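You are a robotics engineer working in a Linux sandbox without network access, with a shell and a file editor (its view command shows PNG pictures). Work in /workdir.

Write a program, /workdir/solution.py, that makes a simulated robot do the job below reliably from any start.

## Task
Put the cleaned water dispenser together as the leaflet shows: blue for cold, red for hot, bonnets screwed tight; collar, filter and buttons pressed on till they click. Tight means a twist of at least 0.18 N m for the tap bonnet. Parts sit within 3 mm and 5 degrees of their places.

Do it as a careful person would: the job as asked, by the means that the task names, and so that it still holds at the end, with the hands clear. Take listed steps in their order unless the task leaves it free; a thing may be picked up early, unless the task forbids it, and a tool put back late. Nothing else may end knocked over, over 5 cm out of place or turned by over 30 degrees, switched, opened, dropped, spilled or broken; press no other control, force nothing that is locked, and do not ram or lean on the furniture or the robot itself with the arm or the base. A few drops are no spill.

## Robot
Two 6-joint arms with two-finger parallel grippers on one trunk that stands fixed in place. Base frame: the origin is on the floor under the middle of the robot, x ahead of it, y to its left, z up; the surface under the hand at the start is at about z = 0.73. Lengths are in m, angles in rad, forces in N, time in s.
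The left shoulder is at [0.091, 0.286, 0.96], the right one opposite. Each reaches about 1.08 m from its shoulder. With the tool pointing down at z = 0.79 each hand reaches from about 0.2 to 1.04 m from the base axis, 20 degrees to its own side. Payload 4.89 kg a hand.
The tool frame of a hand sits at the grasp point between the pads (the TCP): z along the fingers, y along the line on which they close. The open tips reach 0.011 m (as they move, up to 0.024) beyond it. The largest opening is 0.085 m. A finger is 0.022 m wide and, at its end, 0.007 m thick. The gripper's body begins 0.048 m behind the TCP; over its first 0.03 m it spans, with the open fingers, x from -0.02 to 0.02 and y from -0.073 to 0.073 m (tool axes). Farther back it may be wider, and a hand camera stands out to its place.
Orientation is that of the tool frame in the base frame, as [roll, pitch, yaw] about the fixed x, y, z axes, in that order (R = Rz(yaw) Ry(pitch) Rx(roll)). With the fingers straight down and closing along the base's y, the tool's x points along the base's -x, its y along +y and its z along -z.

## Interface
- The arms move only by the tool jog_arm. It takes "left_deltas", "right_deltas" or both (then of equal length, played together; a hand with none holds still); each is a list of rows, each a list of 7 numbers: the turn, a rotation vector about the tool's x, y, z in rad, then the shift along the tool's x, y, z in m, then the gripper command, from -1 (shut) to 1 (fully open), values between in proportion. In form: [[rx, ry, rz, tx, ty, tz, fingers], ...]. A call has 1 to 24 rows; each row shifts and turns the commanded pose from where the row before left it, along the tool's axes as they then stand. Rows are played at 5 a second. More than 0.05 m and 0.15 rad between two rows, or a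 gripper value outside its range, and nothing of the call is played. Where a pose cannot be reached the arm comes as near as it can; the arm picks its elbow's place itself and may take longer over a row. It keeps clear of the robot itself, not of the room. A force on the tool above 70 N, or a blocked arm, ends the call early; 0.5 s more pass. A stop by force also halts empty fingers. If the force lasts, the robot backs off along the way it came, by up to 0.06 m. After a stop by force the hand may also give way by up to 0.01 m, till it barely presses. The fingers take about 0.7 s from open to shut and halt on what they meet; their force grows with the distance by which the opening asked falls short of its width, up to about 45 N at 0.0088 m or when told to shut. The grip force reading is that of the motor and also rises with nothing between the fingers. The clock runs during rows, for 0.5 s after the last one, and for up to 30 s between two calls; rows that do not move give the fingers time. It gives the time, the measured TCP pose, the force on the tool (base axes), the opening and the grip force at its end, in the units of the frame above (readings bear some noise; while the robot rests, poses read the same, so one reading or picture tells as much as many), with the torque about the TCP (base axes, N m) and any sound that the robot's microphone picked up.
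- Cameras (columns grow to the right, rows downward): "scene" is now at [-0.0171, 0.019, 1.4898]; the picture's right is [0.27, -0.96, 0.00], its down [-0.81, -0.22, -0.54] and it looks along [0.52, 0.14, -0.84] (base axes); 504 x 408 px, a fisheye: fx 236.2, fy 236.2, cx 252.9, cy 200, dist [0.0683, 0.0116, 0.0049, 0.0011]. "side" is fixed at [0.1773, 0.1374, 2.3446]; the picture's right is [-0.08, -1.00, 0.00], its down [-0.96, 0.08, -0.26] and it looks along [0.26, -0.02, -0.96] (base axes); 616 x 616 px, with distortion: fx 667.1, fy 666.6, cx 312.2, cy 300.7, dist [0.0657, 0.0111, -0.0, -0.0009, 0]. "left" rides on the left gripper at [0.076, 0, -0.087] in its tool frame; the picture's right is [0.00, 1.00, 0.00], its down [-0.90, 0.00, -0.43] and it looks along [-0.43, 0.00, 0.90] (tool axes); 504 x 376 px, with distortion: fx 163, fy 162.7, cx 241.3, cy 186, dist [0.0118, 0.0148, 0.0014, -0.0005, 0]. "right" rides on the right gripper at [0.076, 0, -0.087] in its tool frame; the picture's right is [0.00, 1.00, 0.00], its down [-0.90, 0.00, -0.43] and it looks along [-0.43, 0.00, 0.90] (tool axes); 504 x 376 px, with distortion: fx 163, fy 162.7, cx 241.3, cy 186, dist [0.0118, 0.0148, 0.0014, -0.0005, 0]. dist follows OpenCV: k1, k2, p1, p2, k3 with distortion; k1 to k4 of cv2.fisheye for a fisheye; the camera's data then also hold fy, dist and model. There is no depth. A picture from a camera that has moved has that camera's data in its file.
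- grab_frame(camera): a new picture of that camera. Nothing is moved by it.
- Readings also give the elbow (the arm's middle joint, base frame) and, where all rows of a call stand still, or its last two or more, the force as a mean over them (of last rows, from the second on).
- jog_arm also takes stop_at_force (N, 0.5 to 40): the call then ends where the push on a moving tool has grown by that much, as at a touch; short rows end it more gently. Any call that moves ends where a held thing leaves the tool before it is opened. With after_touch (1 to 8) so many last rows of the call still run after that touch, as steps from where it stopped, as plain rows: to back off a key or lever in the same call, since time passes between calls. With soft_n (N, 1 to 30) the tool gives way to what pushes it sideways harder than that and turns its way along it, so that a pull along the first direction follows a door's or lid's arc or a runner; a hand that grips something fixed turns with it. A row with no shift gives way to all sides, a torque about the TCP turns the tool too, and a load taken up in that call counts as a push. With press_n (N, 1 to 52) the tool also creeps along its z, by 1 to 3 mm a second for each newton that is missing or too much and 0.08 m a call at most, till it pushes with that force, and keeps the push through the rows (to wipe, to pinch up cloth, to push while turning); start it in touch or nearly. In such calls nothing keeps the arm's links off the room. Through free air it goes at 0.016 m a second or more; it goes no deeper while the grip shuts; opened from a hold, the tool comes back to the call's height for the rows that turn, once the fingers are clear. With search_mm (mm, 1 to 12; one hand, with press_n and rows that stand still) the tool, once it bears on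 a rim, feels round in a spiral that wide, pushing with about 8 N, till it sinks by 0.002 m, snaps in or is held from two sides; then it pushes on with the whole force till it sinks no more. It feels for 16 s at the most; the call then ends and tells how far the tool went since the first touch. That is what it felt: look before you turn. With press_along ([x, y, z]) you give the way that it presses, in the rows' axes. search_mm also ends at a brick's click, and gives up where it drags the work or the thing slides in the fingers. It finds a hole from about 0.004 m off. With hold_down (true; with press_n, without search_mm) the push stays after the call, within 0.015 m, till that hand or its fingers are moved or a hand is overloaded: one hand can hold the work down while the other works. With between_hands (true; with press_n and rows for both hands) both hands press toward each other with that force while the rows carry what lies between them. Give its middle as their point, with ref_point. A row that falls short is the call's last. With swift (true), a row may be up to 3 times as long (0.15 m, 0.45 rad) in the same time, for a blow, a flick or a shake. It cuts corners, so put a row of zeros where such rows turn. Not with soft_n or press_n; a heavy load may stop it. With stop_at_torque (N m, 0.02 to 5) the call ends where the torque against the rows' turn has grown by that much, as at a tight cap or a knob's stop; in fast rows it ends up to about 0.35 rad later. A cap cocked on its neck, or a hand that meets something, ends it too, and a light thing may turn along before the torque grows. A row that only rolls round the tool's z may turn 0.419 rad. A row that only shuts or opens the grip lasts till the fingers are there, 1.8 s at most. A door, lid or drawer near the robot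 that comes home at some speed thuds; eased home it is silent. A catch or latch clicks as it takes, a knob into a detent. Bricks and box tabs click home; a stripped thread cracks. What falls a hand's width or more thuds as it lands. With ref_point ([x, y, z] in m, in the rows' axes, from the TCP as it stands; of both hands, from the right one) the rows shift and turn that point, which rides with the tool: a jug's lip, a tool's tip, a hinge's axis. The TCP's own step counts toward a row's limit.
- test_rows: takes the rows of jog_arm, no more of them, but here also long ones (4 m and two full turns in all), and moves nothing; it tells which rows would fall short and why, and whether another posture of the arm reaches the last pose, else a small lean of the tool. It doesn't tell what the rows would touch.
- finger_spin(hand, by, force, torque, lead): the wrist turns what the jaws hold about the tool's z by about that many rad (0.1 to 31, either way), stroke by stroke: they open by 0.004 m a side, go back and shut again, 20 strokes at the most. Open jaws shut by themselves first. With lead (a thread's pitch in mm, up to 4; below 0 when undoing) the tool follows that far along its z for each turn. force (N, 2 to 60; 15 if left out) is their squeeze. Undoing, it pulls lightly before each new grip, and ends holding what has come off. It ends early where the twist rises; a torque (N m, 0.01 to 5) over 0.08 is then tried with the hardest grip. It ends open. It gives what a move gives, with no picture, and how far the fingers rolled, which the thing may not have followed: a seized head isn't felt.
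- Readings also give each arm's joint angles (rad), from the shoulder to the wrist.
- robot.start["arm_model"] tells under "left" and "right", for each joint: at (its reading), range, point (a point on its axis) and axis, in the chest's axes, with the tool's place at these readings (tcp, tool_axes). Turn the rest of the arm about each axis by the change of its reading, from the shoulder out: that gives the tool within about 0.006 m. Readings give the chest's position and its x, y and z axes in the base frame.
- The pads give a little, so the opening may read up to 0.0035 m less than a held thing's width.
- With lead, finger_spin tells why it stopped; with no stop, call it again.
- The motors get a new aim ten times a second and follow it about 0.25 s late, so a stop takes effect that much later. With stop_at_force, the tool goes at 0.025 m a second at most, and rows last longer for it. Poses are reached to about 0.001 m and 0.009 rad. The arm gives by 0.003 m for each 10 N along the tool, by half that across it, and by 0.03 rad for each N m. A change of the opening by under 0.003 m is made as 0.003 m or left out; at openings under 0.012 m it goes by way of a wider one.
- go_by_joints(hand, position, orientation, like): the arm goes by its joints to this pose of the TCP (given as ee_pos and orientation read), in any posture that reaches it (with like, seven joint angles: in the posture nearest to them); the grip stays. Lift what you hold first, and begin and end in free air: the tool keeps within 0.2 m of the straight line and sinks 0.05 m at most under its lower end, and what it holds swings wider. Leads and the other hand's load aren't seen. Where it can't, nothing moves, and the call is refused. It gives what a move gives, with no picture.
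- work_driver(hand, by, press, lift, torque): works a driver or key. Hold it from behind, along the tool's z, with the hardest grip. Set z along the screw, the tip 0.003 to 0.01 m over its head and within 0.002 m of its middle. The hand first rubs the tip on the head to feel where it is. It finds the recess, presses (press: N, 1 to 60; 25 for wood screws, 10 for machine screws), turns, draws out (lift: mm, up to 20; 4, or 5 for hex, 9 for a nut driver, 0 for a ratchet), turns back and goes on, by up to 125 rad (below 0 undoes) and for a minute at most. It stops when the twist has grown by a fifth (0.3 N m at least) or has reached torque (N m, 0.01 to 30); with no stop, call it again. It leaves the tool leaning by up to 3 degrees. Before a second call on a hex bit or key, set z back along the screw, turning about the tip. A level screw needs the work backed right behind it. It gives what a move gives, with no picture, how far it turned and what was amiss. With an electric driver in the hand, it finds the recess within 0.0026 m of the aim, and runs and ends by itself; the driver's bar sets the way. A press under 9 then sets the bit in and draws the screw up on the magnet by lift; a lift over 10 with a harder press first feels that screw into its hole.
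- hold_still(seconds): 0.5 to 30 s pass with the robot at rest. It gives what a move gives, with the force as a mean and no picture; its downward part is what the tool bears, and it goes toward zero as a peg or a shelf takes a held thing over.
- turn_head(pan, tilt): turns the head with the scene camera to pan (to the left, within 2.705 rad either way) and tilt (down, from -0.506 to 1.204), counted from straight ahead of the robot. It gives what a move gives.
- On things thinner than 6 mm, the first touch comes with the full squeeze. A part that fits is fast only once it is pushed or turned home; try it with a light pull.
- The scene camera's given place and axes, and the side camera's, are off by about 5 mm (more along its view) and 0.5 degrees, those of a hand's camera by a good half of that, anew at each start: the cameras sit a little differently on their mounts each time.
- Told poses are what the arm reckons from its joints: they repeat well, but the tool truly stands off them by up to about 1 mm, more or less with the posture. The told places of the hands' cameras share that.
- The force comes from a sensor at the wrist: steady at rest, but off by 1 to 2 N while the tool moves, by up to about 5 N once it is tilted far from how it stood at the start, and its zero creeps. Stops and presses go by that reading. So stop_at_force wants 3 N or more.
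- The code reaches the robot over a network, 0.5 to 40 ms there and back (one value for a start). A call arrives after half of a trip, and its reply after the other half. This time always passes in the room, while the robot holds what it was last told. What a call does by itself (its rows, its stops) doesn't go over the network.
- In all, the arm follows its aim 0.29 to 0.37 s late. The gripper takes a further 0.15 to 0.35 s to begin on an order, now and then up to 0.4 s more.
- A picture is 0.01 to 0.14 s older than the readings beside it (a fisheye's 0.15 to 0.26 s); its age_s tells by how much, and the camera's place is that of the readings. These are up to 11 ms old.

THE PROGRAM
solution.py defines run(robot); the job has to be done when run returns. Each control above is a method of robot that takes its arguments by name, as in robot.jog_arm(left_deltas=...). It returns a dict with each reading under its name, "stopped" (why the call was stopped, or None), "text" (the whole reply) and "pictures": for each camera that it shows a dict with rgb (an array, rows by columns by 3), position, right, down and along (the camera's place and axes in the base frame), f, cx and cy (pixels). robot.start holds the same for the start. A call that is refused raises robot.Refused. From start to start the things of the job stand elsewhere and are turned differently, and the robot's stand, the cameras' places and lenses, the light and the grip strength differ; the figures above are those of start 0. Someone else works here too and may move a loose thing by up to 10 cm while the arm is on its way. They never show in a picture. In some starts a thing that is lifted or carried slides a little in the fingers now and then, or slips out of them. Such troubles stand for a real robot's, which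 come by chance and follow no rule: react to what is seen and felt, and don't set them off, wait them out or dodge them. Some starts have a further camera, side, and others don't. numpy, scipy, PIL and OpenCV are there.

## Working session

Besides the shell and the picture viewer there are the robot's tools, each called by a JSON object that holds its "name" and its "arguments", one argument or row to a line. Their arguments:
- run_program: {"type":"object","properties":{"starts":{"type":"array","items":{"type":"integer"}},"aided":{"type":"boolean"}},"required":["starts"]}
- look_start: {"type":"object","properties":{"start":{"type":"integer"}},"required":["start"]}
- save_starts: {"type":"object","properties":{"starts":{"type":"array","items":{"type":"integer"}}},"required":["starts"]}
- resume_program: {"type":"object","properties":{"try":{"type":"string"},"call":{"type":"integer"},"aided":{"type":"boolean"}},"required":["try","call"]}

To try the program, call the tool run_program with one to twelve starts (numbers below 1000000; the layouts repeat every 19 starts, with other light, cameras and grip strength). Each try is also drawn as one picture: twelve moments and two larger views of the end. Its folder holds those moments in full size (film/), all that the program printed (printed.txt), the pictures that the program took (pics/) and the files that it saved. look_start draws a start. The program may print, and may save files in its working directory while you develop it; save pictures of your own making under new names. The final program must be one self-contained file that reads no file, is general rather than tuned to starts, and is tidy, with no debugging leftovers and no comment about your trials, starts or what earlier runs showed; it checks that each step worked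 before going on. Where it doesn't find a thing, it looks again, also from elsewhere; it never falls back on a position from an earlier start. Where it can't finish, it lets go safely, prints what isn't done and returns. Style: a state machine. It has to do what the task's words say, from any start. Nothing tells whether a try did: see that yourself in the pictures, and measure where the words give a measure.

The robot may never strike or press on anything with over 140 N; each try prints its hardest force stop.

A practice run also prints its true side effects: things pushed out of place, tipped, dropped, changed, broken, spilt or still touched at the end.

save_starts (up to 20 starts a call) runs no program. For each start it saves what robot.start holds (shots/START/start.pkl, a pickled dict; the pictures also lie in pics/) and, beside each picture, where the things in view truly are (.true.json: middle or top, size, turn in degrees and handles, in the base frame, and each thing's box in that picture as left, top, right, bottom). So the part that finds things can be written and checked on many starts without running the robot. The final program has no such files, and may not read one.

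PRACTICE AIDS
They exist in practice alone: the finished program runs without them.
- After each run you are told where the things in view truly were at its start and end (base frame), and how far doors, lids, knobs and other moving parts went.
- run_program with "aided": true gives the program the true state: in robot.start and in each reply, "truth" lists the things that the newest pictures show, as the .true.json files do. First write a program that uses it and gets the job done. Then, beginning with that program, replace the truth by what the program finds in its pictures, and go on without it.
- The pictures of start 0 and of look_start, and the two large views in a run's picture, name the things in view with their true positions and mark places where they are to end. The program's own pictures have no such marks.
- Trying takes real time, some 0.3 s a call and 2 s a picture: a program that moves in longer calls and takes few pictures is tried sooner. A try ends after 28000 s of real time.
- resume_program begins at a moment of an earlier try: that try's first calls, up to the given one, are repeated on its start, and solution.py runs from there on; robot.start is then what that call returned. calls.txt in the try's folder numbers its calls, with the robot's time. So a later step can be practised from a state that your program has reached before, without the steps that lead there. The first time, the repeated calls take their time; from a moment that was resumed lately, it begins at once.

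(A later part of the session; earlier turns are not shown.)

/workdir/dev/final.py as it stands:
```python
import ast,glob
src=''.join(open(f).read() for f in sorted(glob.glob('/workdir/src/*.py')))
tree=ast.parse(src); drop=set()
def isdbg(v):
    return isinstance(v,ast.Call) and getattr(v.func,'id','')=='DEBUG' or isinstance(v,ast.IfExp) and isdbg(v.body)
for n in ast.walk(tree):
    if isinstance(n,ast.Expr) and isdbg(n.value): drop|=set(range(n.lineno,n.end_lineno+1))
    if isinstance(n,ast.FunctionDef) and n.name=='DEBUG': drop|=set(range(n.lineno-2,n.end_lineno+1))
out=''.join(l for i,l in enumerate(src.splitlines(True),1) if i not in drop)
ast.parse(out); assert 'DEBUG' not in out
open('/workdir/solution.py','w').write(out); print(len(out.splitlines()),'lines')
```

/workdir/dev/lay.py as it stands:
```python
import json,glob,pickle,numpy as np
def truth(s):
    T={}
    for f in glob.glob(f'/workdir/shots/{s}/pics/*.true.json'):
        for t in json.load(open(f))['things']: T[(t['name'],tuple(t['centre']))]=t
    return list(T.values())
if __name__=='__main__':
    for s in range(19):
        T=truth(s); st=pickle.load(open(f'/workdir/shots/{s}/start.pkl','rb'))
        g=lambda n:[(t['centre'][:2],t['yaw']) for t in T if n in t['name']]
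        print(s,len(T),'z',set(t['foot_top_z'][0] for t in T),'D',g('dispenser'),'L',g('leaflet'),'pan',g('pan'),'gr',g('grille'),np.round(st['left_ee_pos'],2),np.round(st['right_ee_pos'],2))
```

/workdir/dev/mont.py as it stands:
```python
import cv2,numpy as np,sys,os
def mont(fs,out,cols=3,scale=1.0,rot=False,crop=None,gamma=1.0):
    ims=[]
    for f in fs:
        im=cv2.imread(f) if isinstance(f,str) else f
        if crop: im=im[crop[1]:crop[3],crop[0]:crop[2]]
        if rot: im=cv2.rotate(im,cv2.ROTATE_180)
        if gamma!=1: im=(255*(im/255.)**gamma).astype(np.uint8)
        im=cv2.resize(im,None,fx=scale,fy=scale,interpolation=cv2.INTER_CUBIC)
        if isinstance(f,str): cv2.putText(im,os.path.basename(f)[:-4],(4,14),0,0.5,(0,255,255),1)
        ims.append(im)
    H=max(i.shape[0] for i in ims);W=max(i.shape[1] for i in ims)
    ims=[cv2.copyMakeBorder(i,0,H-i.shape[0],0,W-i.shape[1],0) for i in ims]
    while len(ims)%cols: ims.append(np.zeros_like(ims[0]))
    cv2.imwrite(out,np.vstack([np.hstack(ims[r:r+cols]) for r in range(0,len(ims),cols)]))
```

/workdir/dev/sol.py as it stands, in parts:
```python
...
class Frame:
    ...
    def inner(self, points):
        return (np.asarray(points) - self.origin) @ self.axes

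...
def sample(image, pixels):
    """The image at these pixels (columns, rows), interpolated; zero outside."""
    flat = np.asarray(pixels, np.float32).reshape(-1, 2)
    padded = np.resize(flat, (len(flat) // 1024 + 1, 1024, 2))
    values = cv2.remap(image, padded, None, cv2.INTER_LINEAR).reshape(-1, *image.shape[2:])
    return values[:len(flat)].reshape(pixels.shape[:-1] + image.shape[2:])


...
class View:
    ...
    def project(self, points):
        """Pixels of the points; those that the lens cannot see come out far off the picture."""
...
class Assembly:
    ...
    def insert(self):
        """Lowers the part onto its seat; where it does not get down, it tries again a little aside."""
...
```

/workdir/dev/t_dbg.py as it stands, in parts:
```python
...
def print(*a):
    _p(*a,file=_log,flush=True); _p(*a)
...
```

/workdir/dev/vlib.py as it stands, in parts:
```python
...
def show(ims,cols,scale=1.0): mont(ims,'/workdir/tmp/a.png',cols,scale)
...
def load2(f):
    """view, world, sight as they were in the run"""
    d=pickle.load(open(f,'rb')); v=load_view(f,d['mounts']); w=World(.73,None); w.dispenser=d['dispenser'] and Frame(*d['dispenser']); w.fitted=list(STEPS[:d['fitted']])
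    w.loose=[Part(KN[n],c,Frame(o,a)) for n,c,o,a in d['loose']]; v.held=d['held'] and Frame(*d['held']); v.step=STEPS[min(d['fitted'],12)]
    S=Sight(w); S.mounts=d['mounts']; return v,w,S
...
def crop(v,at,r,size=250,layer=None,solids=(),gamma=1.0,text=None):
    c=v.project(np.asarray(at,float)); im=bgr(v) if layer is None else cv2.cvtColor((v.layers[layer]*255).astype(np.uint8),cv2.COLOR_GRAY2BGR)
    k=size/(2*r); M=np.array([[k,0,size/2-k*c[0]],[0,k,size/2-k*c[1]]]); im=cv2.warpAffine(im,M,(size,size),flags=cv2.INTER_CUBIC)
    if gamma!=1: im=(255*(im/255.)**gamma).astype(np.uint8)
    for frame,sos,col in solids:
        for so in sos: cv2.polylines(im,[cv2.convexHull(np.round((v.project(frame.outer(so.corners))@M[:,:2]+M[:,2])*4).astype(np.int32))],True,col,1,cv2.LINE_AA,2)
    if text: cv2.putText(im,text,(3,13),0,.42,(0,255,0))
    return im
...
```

```bash
cd /workdir && cat src/e_motion.py; cat dev/t_inj.py; cat dev/mk.sh; cat dev/t_dbg.py; cat dev/vlib.py; ls dev
```

```text
# ------------------------------------------------------------------------------------------------
# Moving the hands
# ------------------------------------------------------------------------------------------------

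class Link:
    """Calls the robot, and keeps its latest readings and the sounds that it has heard."""

    def __init__(self, robot):
        self.robot, self.reply, self.sounds = robot, robot.start, []

    def call(self, control, **arguments):
        try:
            self.reply = getattr(self.robot, control)(**arguments)
        except self.robot.Refused as refusal:
            raise Trouble(f"{control} was refused: {refusal}")
        self.sounds += [line for line in self.reply["text"].splitlines() if line.startswith("heard")]
        return self.reply


class Hand:
    """One arm with its gripper. Every move starts from the measured pose."""

    def __init__(self, link, side):
        self.link, self.side = link, side
        self.model = ArmModel(link.robot.start["arm_model"][side], link.robot.start["chest position"])
        self.fingers = 2 * min(self.width / FULL_OPENING, 1.0) - 1

    def reading(self, name):
        return np.array(self.link.reply[f"{self.side}_{name}"], float)

    @property
    def width(self):
        return float(self.reading("gripper_width"))

    @property
    def frame(self):
        return Frame(self.reading("ee_pos"), Rotation.from_euler("xyz", self.reading("orientation")).as_matrix())

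    @property
    def pose(self):
        frame = self.frame
        return self.model.unwound([*frame.origin, frame.yaw, np.arctan2(frame.axes[2, 0], -frame.axes[2, 2])])

    def picture(self):
        return self.link.robot.grab_frame(camera=self.side)["pictures"][self.side]

    def rows(self, frames):
        steps = (a.inverse() @ b for a, b in zip([self.frame] + frames, frames))
        return [[*Rotation.from_matrix(step.axes).as_rotvec().tolist(), *step.origin.tolist(), float(self.fingers)]
                for step in steps]

    def play(self, rows, **options):
        """Plays the rows; returns why they were stopped, or None."""
        for first in range(0, len(rows), 24):
            stopped = self.link.call("jog_arm", **{f"{self.side}_deltas": rows[first:first + 24]}, **options)["stopped"]
            if stopped and "left the tool" in stopped:
                raise Slip("it slipped out of the fingers")
            if stopped:
                return stopped
        return None

    def still(self, count):
        return [[0.0] * 6 + [float(self.fingers)]] * count

    def trace(self, waypoints, stride):
        """Tool frames along straight lines through the waypoints, `stride` apart at most."""
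        frames, last = [], self.pose
        for pose in waypoints:
            count = max(span(last, pose) / stride, np.abs(pose[3:] - last[3:]).sum() / 0.13)
            frames += [tool_frame(p) for p in chain(last, pose, int(count) + 2)[1:]]
            last = pose
        return frames

    def can_follow(self, waypoints):
        frames = self.trace(waypoints, 0.04)
        picked = [frames[k] for k in np.unique(np.linspace(0, len(frames) - 1, 24).round().astype(int))]
        try:
            return "short" not in self.link.robot.test_rows(**{f"{self.side}_deltas": self.rows(picked)})["text"]
        except self.link.robot.Refused:
            return False

    def move(self, waypoints, stride=0.025):
        """Goes through free air, and comes to rest."""
        stopped = self.play(self.rows(self.trace(waypoints, stride)) + self.still(2))
        if stopped or span(self.pose, waypoints[-1]) > 0.012:
            raise Trouble(f"the {self.side} hand did not get there: {stopped or 'out of reach'}")

    def shift(self, offset, stride=0.01):
        frame, count = self.frame, int(length(offset) / stride) + 1
        return self.rows([Frame(at, frame.axes) for at in chain(frame.origin, frame.origin + offset, count + 1)[1:]])

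    def rise(self, height):
        stopped = height and self.play(self.shift(height * UP) + self.still(2))
        if stopped:
            raise Trouble(f"the {self.side} hand could not rise: {stopped}")

    def settle(self, pose, tolerance=0.0003):
        """Comes to the pose finely. The joints have play, so each try ends on the same way down."""
        radial = (pose[:3] - self.model.base) * (1, 1, 0)
        aside = np.r_[np.cross(UP, radial) * 0.002 / length(radial), 0, 0]
        for _ in range(5):
            self.move([raised(pose, 0.007) + aside, raised(pose, 0.004), raised(pose, 0.0015), pose], 0.006)
            if length(self.pose[:2] - pose[:2]) < tolerance:
                break

    def feel(self, offset, force=4.0, stride=0.003):
        """Moves by the offset unless it meets something on the way; tells whether it did."""
        stopped = self.play(self.shift(offset, stride), stop_at_force=force)
        if stopped and "as was asked" not in stopped:
            raise Trouble(f"the {self.side} hand was stopped: {stopped}")
        return bool(stopped)

    def press(self, force, rows=None, **options):
        """Pushes straight down with this force."""
        return self.play(rows or self.still(5), press_n=force, press_along=(-self.frame.axes[2]).tolist(), **options)

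    def open(self, width):
        self.fingers = 2 * width / FULL_OPENING - 1
        self.play(self.still(2))

    def shut(self):
        self.open(0.0)

# ---- practice only: provoke falls to exercise the recovery
_rng=np.random.default_rng(int(_time.time()*1000)%2**31); INJ=dict(done=set(),blind=False)
FLIP=[]; DROP=[]; TAB=@FLIP@
_run2=run
def run(robot):
    b=[t['centre'] for t in robot.start['truth'] if 'baffle' in t['name']]
    for xy,(f,d) in TAB.items():
        if b and length(np.array(b[0][:2])-xy)<.004: FLIP[:]=f; DROP[:]=d
    log('INJ',FLIP,DROP); _run2(robot)
_choose=Assembly.choose
def choose(self):
    lab=self.step.label
    if lab in FLIP and lab not in INJ['done']:
        INJ['done'].add(lab); INJ['blind']=True; log('INJ flip',lab)
        for p in self.world.loose:
            if p.kind is self.step.kind and p.colour==self.step.colour: p.swap_ends()
    if INJ['blind'] and self.part and self.part.kind is self.step.kind and self.plan.spot and self.plan.spot.tilt<.1 and self.part.frame.tilt<.1:
        INJ['blind']=False; log('INJ flipped')
        for p in self.world.loose:
            if p.kind is self.step.kind and p.frame.tilt>3: p.swap_ends(); p.frame.origin[0]+=0
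    return _choose(self)
Assembly.choose=choose
_ff=Sight.find_foot
def find_foot(self,view,part):
    if not INJ['blind']: _ff(self,view,part)
Sight.find_foot=find_foot
_carry=Assembly.carry
def carry(self):
    lab=self.step.label
    if lab in DROP and lab not in INJ['done']:
        INJ['done'].add(lab); h=self.hand; p=h.pose; p[4]+=_rng.choice([-1,1])*_rng.uniform(.1,.6)*(abs(p[4])<.5); p[2]+=_rng.uniform(0,.04)
        self.go(h,p); log('INJ drop',lab,'from',round(self.carried.frame.origin[2]-.73,3)); w=h.width; h.open(min(w+.012,.085)); h.play(h.still(5)); h.shut(); raise Slip('dropped on purpose')
    return _carry(self)
Assembly.carry=carry
#!/bin/bash
# mk.sh [injection table]
cd /workdir
if [ -n "$1" ]; then python - "$1" <<'P'
import sys; open('tmp/inj.py','w').write(open('dev/t_inj.py').read().replace('@FLIP@',sys.argv[1]))
P
python dev/build.py dev/t_dbg.py tmp/inj.py; else python dev/build.py dev/t_dbg.py; fi
python -c "import ast;ast.parse(open('solution.py').read())"
import pickle, time as _time
np.set_printoptions(precision=1,suppress=True,linewidth=170)
_p=print; _log=open('log.txt','w'); G=dict(truth=None,n=0,state='',job=None,t0=_time.process_time())
def print(*a):
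    _p(*a,file=_log,flush=True); _p(*a)
def log(*a): _p(*a,file=_log,flush=True)
def _picture(self):
    r=self.link.robot.grab_frame(camera=self.side); p=r['pictures'][self.side]; G['truth']=r.get('truth'); G['n']+=1; job=G['job']
    if G['state']!='debug' or G.get('save'):
        pickle.dump({'pic':dict(p,rgb=cv2.imencode('.jpg',p['rgb'][...,::-1],[cv2.IMWRITE_JPEG_QUALITY,97,cv2.IMWRITE_JPEG_SAMPLING_FACTOR,cv2.IMWRITE_JPEG_SAMPLING_FACTOR_444])[1]),'truth':G['truth'],'mounts':job.sight.mounts,'woods':job.sight.woods,'dispenser':job.world.dispenser and (job.world.dispenser.origin,job.world.dispenser.axes),
                 'held':job.held and (job.held.origin,job.held.axes),'fitted':len(job.world.fitted),'loose':[(q.kind.name,q.colour,q.frame.origin,q.frame.axes) for q in job.world.loose],
                 'read':{k:v for k,v in self.link.reply.items() if k not in('pictures','truth','arm_model')}},open(f"{G['n']:03d}_{G.get('save') or G['state']}_{job.step.kind.name}.pkl",'wb'))
    return p
Hand.picture=_picture
def _near(kind,at):
    c=[t for t in G['truth'] or () if t['name'].split()[-1]==kind.name]
    return min(c,key=lambda t:length(np.array(t['centre'])-at)) if c else None
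def _dtruth():
    for t in G['truth'] or ():
        if 'dispenser' in t['name']:
            a=np.radians(t['yaw'])-PI/2; c=t['centre']; return Frame.level(c[0]-.045*np.cos(a),c[1]-.045*np.sin(a),0.73,a)
def _peek(job,save=None):
    st=G['state']; G['state']='debug'; G['save']=save; job.hand.picture(); G['state']=st; G['save']=None
def _dump(job,tag):
    w=job.world; F=lambda f:f and (f.origin,f.axes)
    pickle.dump(dict(field=np.packbits(w.clutter.field<0),tabletop=w.clutter.tabletop.astype(np.float16),sides=w.sides,dispenser=F(w.dispenser),fitted=len(w.fitted),loose=[(q.kind.name,q.colour,*F(q.frame)) for q in w.loose],
       poses={s:h.pose for s,h in job.hands.items()},held=F(job.held),start={k:job.link.robot.start[k] for k in('arm_model','chest position')}),open(f"world_{G['n']:03d}_{tag}.pk",'wb'))
def DEBUG(tag,*a,job=None,part=None):
    job=G['job']=job or G['job']; aided='truth' in job.link.robot.start
    if tag=='state':
        last,G['state']=G['state'],a[0]; t=round(job.link.reply['time'])
        if last=='search':
            _dump(job,'search'); D=_dtruth()
            log('SEARCHED t',t,'views',len(job.views),'parts',len(job.world.loose),'D err',D and D.inner(job.world.dispenser.origin)*1e3,[f'{q.kind.name[:3]}{round(np.degrees(q.frame.tilt)) or ""} {q.score:.2f}' for q in job.world.loose],{s:m*1e3 for s,m in job.sight.mounts.items()},[w*100 for w in job.sight.woods.values()])
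        if a[0]=='inspect': pl=job.plan; log(job.step.label,'t',t,'cpu',round(_time.process_time()-G['t0']),pl.side,'cost',round(pl.cost,1),'lean',round(np.degrees(pl.pick[4])),round(np.degrees(pl.place[4])),f'SPOT {job.part.kind.name} {job.part.middle[:2]*100} tilt {np.degrees(job.part.frame.tilt):.0f} -> {pl.spot.origin[:2]*100} tilt {np.degrees(pl.spot.tilt):.0f} w {pl.grasp.width*1e3:.0f}' if pl.spot else '')
        if a[0]=='choose' and last=='set_down' and job.carries in(2,5): _dump(job,'choose')
        if a[0]=='recover': _dump(job,'recover'); log('   in',last,'call',G['calls'],'pic',G['n'],'at t',t,'D',job.world.dispenser and job.world.dispenser.inner(job.hand.pose[:3])*1e3,'w',job.hand.width,job.link.sounds[-1:])
    elif tag=='follow':
        t=_near(part.kind,part.middle)
        log('   follow',*a[1:],'err',t and (part.middle-t['centre'])@job.hand.frame.axes*1e3,t and t['tilt'] or '')
    elif tag in('held','aligned'):
        if aided:
            _peek(job,tag); c=job.carried; t=_near(c.kind,c.middle); D=_dtruth()
            if t: log('  ',tag,'true-believed (tool)',(t['centre']-c.middle)@job.hand.frame.axes*1e3,'tilt',t['tilt'],'true off seat (D)',(D.inner(t['centre'])-job.step.seat-job.step.short)[:2]*1e3 if D and tag=='aligned' else '')
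    elif tag=='done':
        if aided:
            _peek(job,tag); k=job.step.kind; at=job.world.seat(job.step).origin+k.height/2*UP; t=_near(k,at); D=_dtruth()
            log('   DONE',t and D and (D.inner(t['centre'])-job.step.seat-k.height/2*UP)*1e3,'tilt',t and t['tilt'],job.link.sounds[job.quiet:])
    elif tag=='peek':
        if aided:
            _peek(job); S=job.world.seat(STEPS[0] if STEPS[0].kind is PAN else STEPS[11]); g=_near(GRILLE,S.origin); p=_near(PAN,S.origin)
            if g and p: log('      grille-pan',(np.array(g['centre'])-p['centre']-(0,0,.014))@S.axes*1e3*(1,job.near_end,1),'tilt',g['tilt'],'yaw',(g['yaw']-p['yaw']+90)%180-90,'pan-seat',S.inner(p['centre'])[:2]*1e3*(1,job.near_end))
    elif tag=='no route':
        _dump(job,'noroute'); log('   no route',a[0],a[1]*1e3,a[2]*1e3)
    else: log('  ',tag,*a)
_call=Link.call; _T0=_time.time()
class Watchdog(BaseException): pass
def _guarded(self,control,**k):
    G['calls']=G.get('calls',0)+1
    if G['calls']>1800 or G.get('n',0)>500: raise Watchdog('too long')
    return _call(self,control,**k)
Link.call=_guarded
_run=run
def run(robot):
    try: _run(robot)
    except Watchdog: print('WATCHDOG')
from sol import *
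import pickle,glob,os,time,sys
from mont import mont
from lay import truth
np.set_printoptions(precision=2,suppress=True,linewidth=170)
_W={}
def woods(f):
    d=os.path.dirname(f)
    if d not in _W:
        S=Sight(World(.73,None)); _W[d]=S.woods; S.find_wood([load_view(g,S.mounts) for g in sorted(glob.glob(d+'/*_survey_*.pkl'))[:12]])
    return _W[d]
def load_view(f,mounts):
    d=pickle.load(open(f,'rb')); p=d['pic']; r=d['read']; p['rgb']=cv2.imdecode(p['rgb'],1)[...,::-1]
    side=min(('left','right'),key=lambda h:length(np.array(r[h+'_ee_pos'])-p['position']))
    tool=Frame(r[side+'_ee_pos'],Rotation.from_euler('xyz',r[side+'_orientation']).as_matrix())
    v=View(p,tool,r[side+'_gripper_width'],mounts[side],woods(f)[side]); v.side=side; v.truth=d.get('truth'); v.name=os.path.basename(f)[:-4]; v.tool=tool; v.read=r
    return v
def load_run(d,pat='*'):
    mounts={h:np.zeros(6) for h in ('left','right')}
    return [load_view(f,mounts) for f in sorted(glob.glob(f'/workdir/runs/{d}/{pat}.pkl'))],mounts
def bgr(v): return v.rgb[...,::-1].astype(np.uint8).copy()
def outline(im,mask,col):
    c,_=cv2.findContours((mask>0.5).astype(np.uint8),cv2.RETR_LIST,cv2.CHAIN_APPROX_NONE); cv2.drawContours(im,c,-1,col,1); return im
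def show(ims,cols,scale=1.0): mont(ims,'/workdir/tmp/a.png',cols,scale)
KN={k.name:k for k in (BAFFLE,COLLAR,FILTER,VALVE,SPRING,BONNET,BUTTON,PAN,GRILLE)}
def load2(f):
    """view, world, sight as they were in the run"""
    d=pickle.load(open(f,'rb')); v=load_view(f,d['mounts']); w=World(.73,None); w.dispenser=d['dispenser'] and Frame(*d['dispenser']); w.fitted=list(STEPS[:d['fitted']])
    w.loose=[Part(KN[n],c,Frame(o,a)) for n,c,o,a in d['loose']]; v.held=d['held'] and Frame(*d['held']); v.step=STEPS[min(d['fitted'],12)]
    S=Sight(w); S.mounts=d['mounts']; return v,w,S
def tnear(v,kind,at):
    c=[t for t in v.truth or () if t['name'].split()[-1]==kind.name]
    return min(c,key=lambda t:length(np.array(t['centre'])-at)) if c else None
def target(v,w):
    return min([p for p in w.loose if p.kind is v.step.kind and p.colour==v.step.colour],key=lambda p:length(p.middle-v.tool.origin))
def crop(v,at,r,size=250,layer=None,solids=(),gamma=1.0,text=None):
    c=v.project(np.asarray(at,float)); im=bgr(v) if layer is None else cv2.cvtColor((v.layers[layer]*255).astype(np.uint8),cv2.COLOR_GRAY2BGR)
    k=size/(2*r); M=np.array([[k,0,size/2-k*c[0]],[0,k,size/2-k*c[1]]]); im=cv2.warpAffine(im,M,(size,size),flags=cv2.INTER_CUBIC)
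    if gamma!=1: im=(255*(im/255.)**gamma).astype(np.uint8)
    for frame,sos,col in solids:
        for so in sos: cv2.polylines(im,[cv2.convexHull(np.round((v.project(frame.outer(so.corners))@M[:,:2]+M[:,2])*4).astype(np.int32))],True,col,1,cv2.LINE_AA,2)
    if text: cv2.putText(im,text,(3,13),0,.42,(0,255,0))
    return im
def load_world(f):
    d=pickle.load(open(f,'rb')); C=Clutter(.73); C.fill(np.unpackbits(d['field'])[:np.prod(C.SHAPE)].reshape(C.SHAPE)>0,d['tabletop']>0); F=lambda x:x and Frame(*x)
    w=World(.73,C,F(d['dispenser']),[Part(KN[n],c,Frame(o,a)) for n,c,o,a in d['loose']],list(STEPS[:d['fitted']]),d['sides'])
    P=Planner(w,{s:ArmModel(d['start']['arm_model'][s],d['start']['chest position']) for s in PARKING},PARKING); return w,P,d
acc.py
ba0.py
bias.py
build.py
ds.py
ed.py
final.py
keep.sh
lay.py
lg.sh
m1.py
m10.py
m11.py
m12.py
m13.py
m14.py
m15.py
m16.py
m2.py
m3.py
m4.py
m5.py
m6.py
m7.py
m8.py
m9.py
mk.sh
mont.py
offline.py
pl.py
pm.py
reg.py
sol.py
st.py
t_collect.py
t_dbg.py
t_inj.py
t_lib.py
t_pan.py
t_plates.py
t_rec.py
t_res.py
t_resume.py
t_truth.py
unused.py
vis0.py
vlib.py
x_lib.py
```

```bash
cd /workdir && grep -n -A25 "hot spring t" logs/038_start118.txt | head -70; cat > tmp/v1.py <<'E'
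import sys; sys.path.insert(0,'dev')
from vlib import *
fs=sorted(glob.glob('runs/038_start118/09[89]_*.pkl')+glob.glob('runs/038_start118/10[0-9]_*.pkl')+glob.glob('runs/038_start118/11[0-4]_*.pkl'))
ims=[]
for f in fs:
    v,w,S=load2(f); at=np.array([0.798,0.189,0.942])
    if sample(v.clear,v.project(at[None]))[0]>.99: ims.append(crop(v,at,45,300,text=v.name))
show(ims,4)
print(w.dispenser.inner(at), np.degrees(w.dispenser.yaw))
E
cat dev/sol.py | head -20; python tmp/v1.py
```

```text
101:hot spring t 860 cpu 52 right cost 7.7 lean -40 -40 SPOT spring [99.6 -4.4] tilt 0 -> [55. 20.] tilt 0 w 14
102-   follow [-3.2 -1.1  0. ] 26 0.85 err [ 1.7 -0.8 -1.4] 
103-   follow [0.7 0.4 0. ] 28 0.57 err [ 1.1 -0.7 -0.9] 
104-   held true-believed (tool) [-0.8  0.4  0.7] tilt 0 true off seat (D) 
105:hot spring t 902 cpu 53 left cost 1.3 lean 10 10 
106-   follow [-0.5  0.7  0. ] 16 0.88 err [1.3 1.5 0.2] 
107-   follow [-0.1 -0.7  0. ] 20 0.75 err [1.4 0.8 0.3] 
108-   held true-believed (tool) [-1.4 -1.5 -0.3] tilt 0 true off seat (D) 
109-hot spring: it slipped out of the fingers
110-   in carry call 288 pic 98 at t 919 D [ 73.3  47.7 285.8] w 0.0 ['heard: snap']
111-   dispenser [ 0.9 -0.5  0. ] -0.04 980 0.75
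112-SEARCHED t 1052 views 16 parts 6 D err [-1.2  2.4  0. ] ['pan 0.85', 'bon 0.82', 'bon 0.78', 'but 0.73', 'gri 0.70', 'but 0.69'] {'left': array([ 2.9, -0.6, -5.5, -8.2, -4.2, -4. ]), 'right': array([ 1.7,  1.9, -4.2, -7.2, -3.5, -6.2])} [array([ 14.7,  18.9, 500.5]), array([ 14.7,  17.8, 507.7])]
113-   DONE [-132.   54.   54.] tilt 90 []
114-   dispenser [ 0.4 -0.3  0. ] -0.1 231 0.76
115-   coils 0.18
116-   dispenser [0.1 0.2 0. ] -0.02 201 0.85
117-   coils 0.23
118-hot spring: it is not seen on its seat
119-   in check call 325 pic 118 at t 1063 D [145.4 131.8 260.5] w 0.0848 ['heard: snap']
120-   dispenser [-0.3 -0.   0. ] 0.06 1076 0.79
121-SEARCHED t 1195 views 16 parts 6 D err [-1.   2.3  0. ] ['bon 0.82', 'gri 0.82', 'bon 0.76', 'but 0.75', 'pan 0.72', 'but 0.66'] {'left': array([ 2.9, -0.6, -5.5, -8.2, -4.2, -4. ]), 'right': array([ 1.7,  1.9, -4.2, -7.2, -3.5, -6.2])} [array([ 14.7,  18.9, 500.5]), array([ 14.7,  17.8, 507.7])]
122-   DONE [-132.   54.   54.] tilt 90 []
123-   dispenser [ 0.  -0.2  0. ] -0.06 232 0.76
124-   coils 0.19
125-   dispenser [0.1 0.4 0. ] -0.02 197 0.86
126-   coils 0.23
127-hot spring: it is not seen on its seat
128-   in check call 362 pic 138 at t 1206 D [144.8 131.1 260. ] w 0.0848 ['heard: snap']
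129-   dispenser [-0.1 -0.2  0. ] 0.02 1036 0.81
130-SEARCHED t 1342 views 16 parts 6 D err [-1.   2.4  0. ] ['bon 0.82', 'but 0.79', 'bon 0.77', 'gri 0.76', 'pan 0.75', 'but 0.67'] {'left': array([ 2.9, -0.6, -5.5, -8.2, -4.2, -4. ]), 'right': array([ 1.7,  1.9, -4.2, -7.2, -3.5, -6.2])} [array([ 14.7,  18.9, 500.5]), array([ 14.7,  17.8, 507.7])]
"""Assembles the desk water dispenser in the order of its leaflet.

The hand cameras find the dispenser, the parts and whatever else stands on the table. A model of
both arms is used to choose grasps and ways that touch nothing. A state machine then takes part
after part: look, pick, carry, align, insert, fasten, check. Units are m, rad, N and N m.
"""
import contextlib
import copy
import functools
import itertools
from collections import Counter, namedtuple
from dataclasses import dataclass, field, replace

import cv2
import numpy as np
from scipy import ndimage
from scipy.spatial.transform import Rotation

PI = np.pi
UP = np.array([0.0, 0.0, 1.0])
[0.01 0.09 0.21] 0.17864433213441572
```

View /workdir/tmp/a.png

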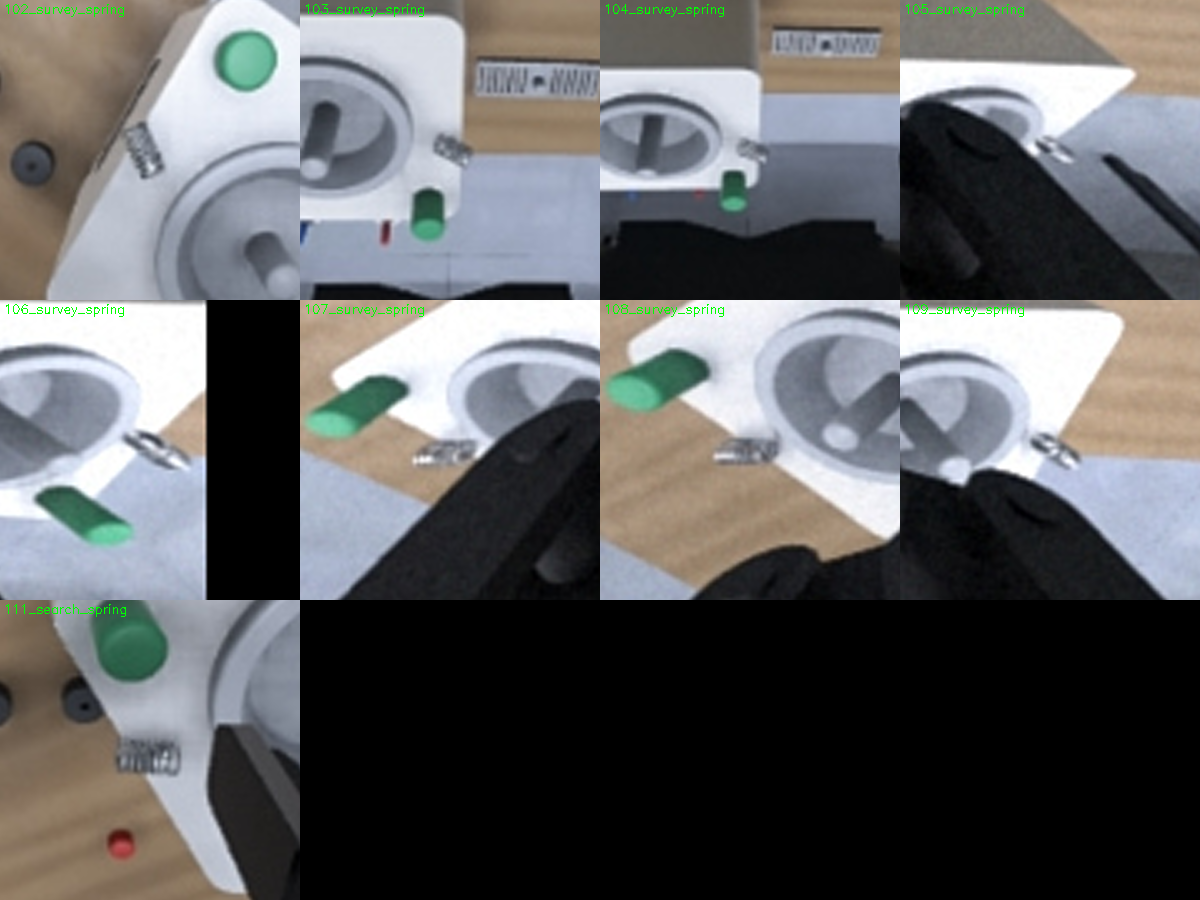

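```bash
cd /workdir && rm -rf runs/038_start179 runs/038_start193 runs/038_start196 runs/031_* && python dev/final.py && grep -c DEBUG solution.py; du -sh . runs; ls runs
```

```text
2053 lines
0
664M	.
020_start10
020_start11
020_start2
020_start3
020_start4
020_start5
020_start8
020_start9
021_start0
021_start3
022_start0
022_start3
022_start4
023_start100
023_start101
023_start106
023_start107
023_start108
023_start109
023_start110
023_start111
023_start112
023_start95
023_start98
023_start99
024_start114
024_start115
024_start116
024_start117
024_start118
024_start121
024_start122
024_start123
024_start124
024_start127
024_start128
024_start129
026_start152
026_start153
026_start154
026_start155
026_start156
026_start157
026_start158
026_start159
026_start160
026_start161
026_start162
026_start163
027_start164
027_start165
027_start166
027_start167
027_start168
027_start169
027_start170
027_start171
027_start172
027_start173
027_start174
027_start175
029_start156
029_start158
029_start159
029_start165
029_start166
029_start173
029_start174
029_start175
030_start176
030_start177
030_start178
030_start179
030_start180
030_start181
030_start182
030_start183
030_start184
030_start185
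030_start186
030_start187
038_start118
```

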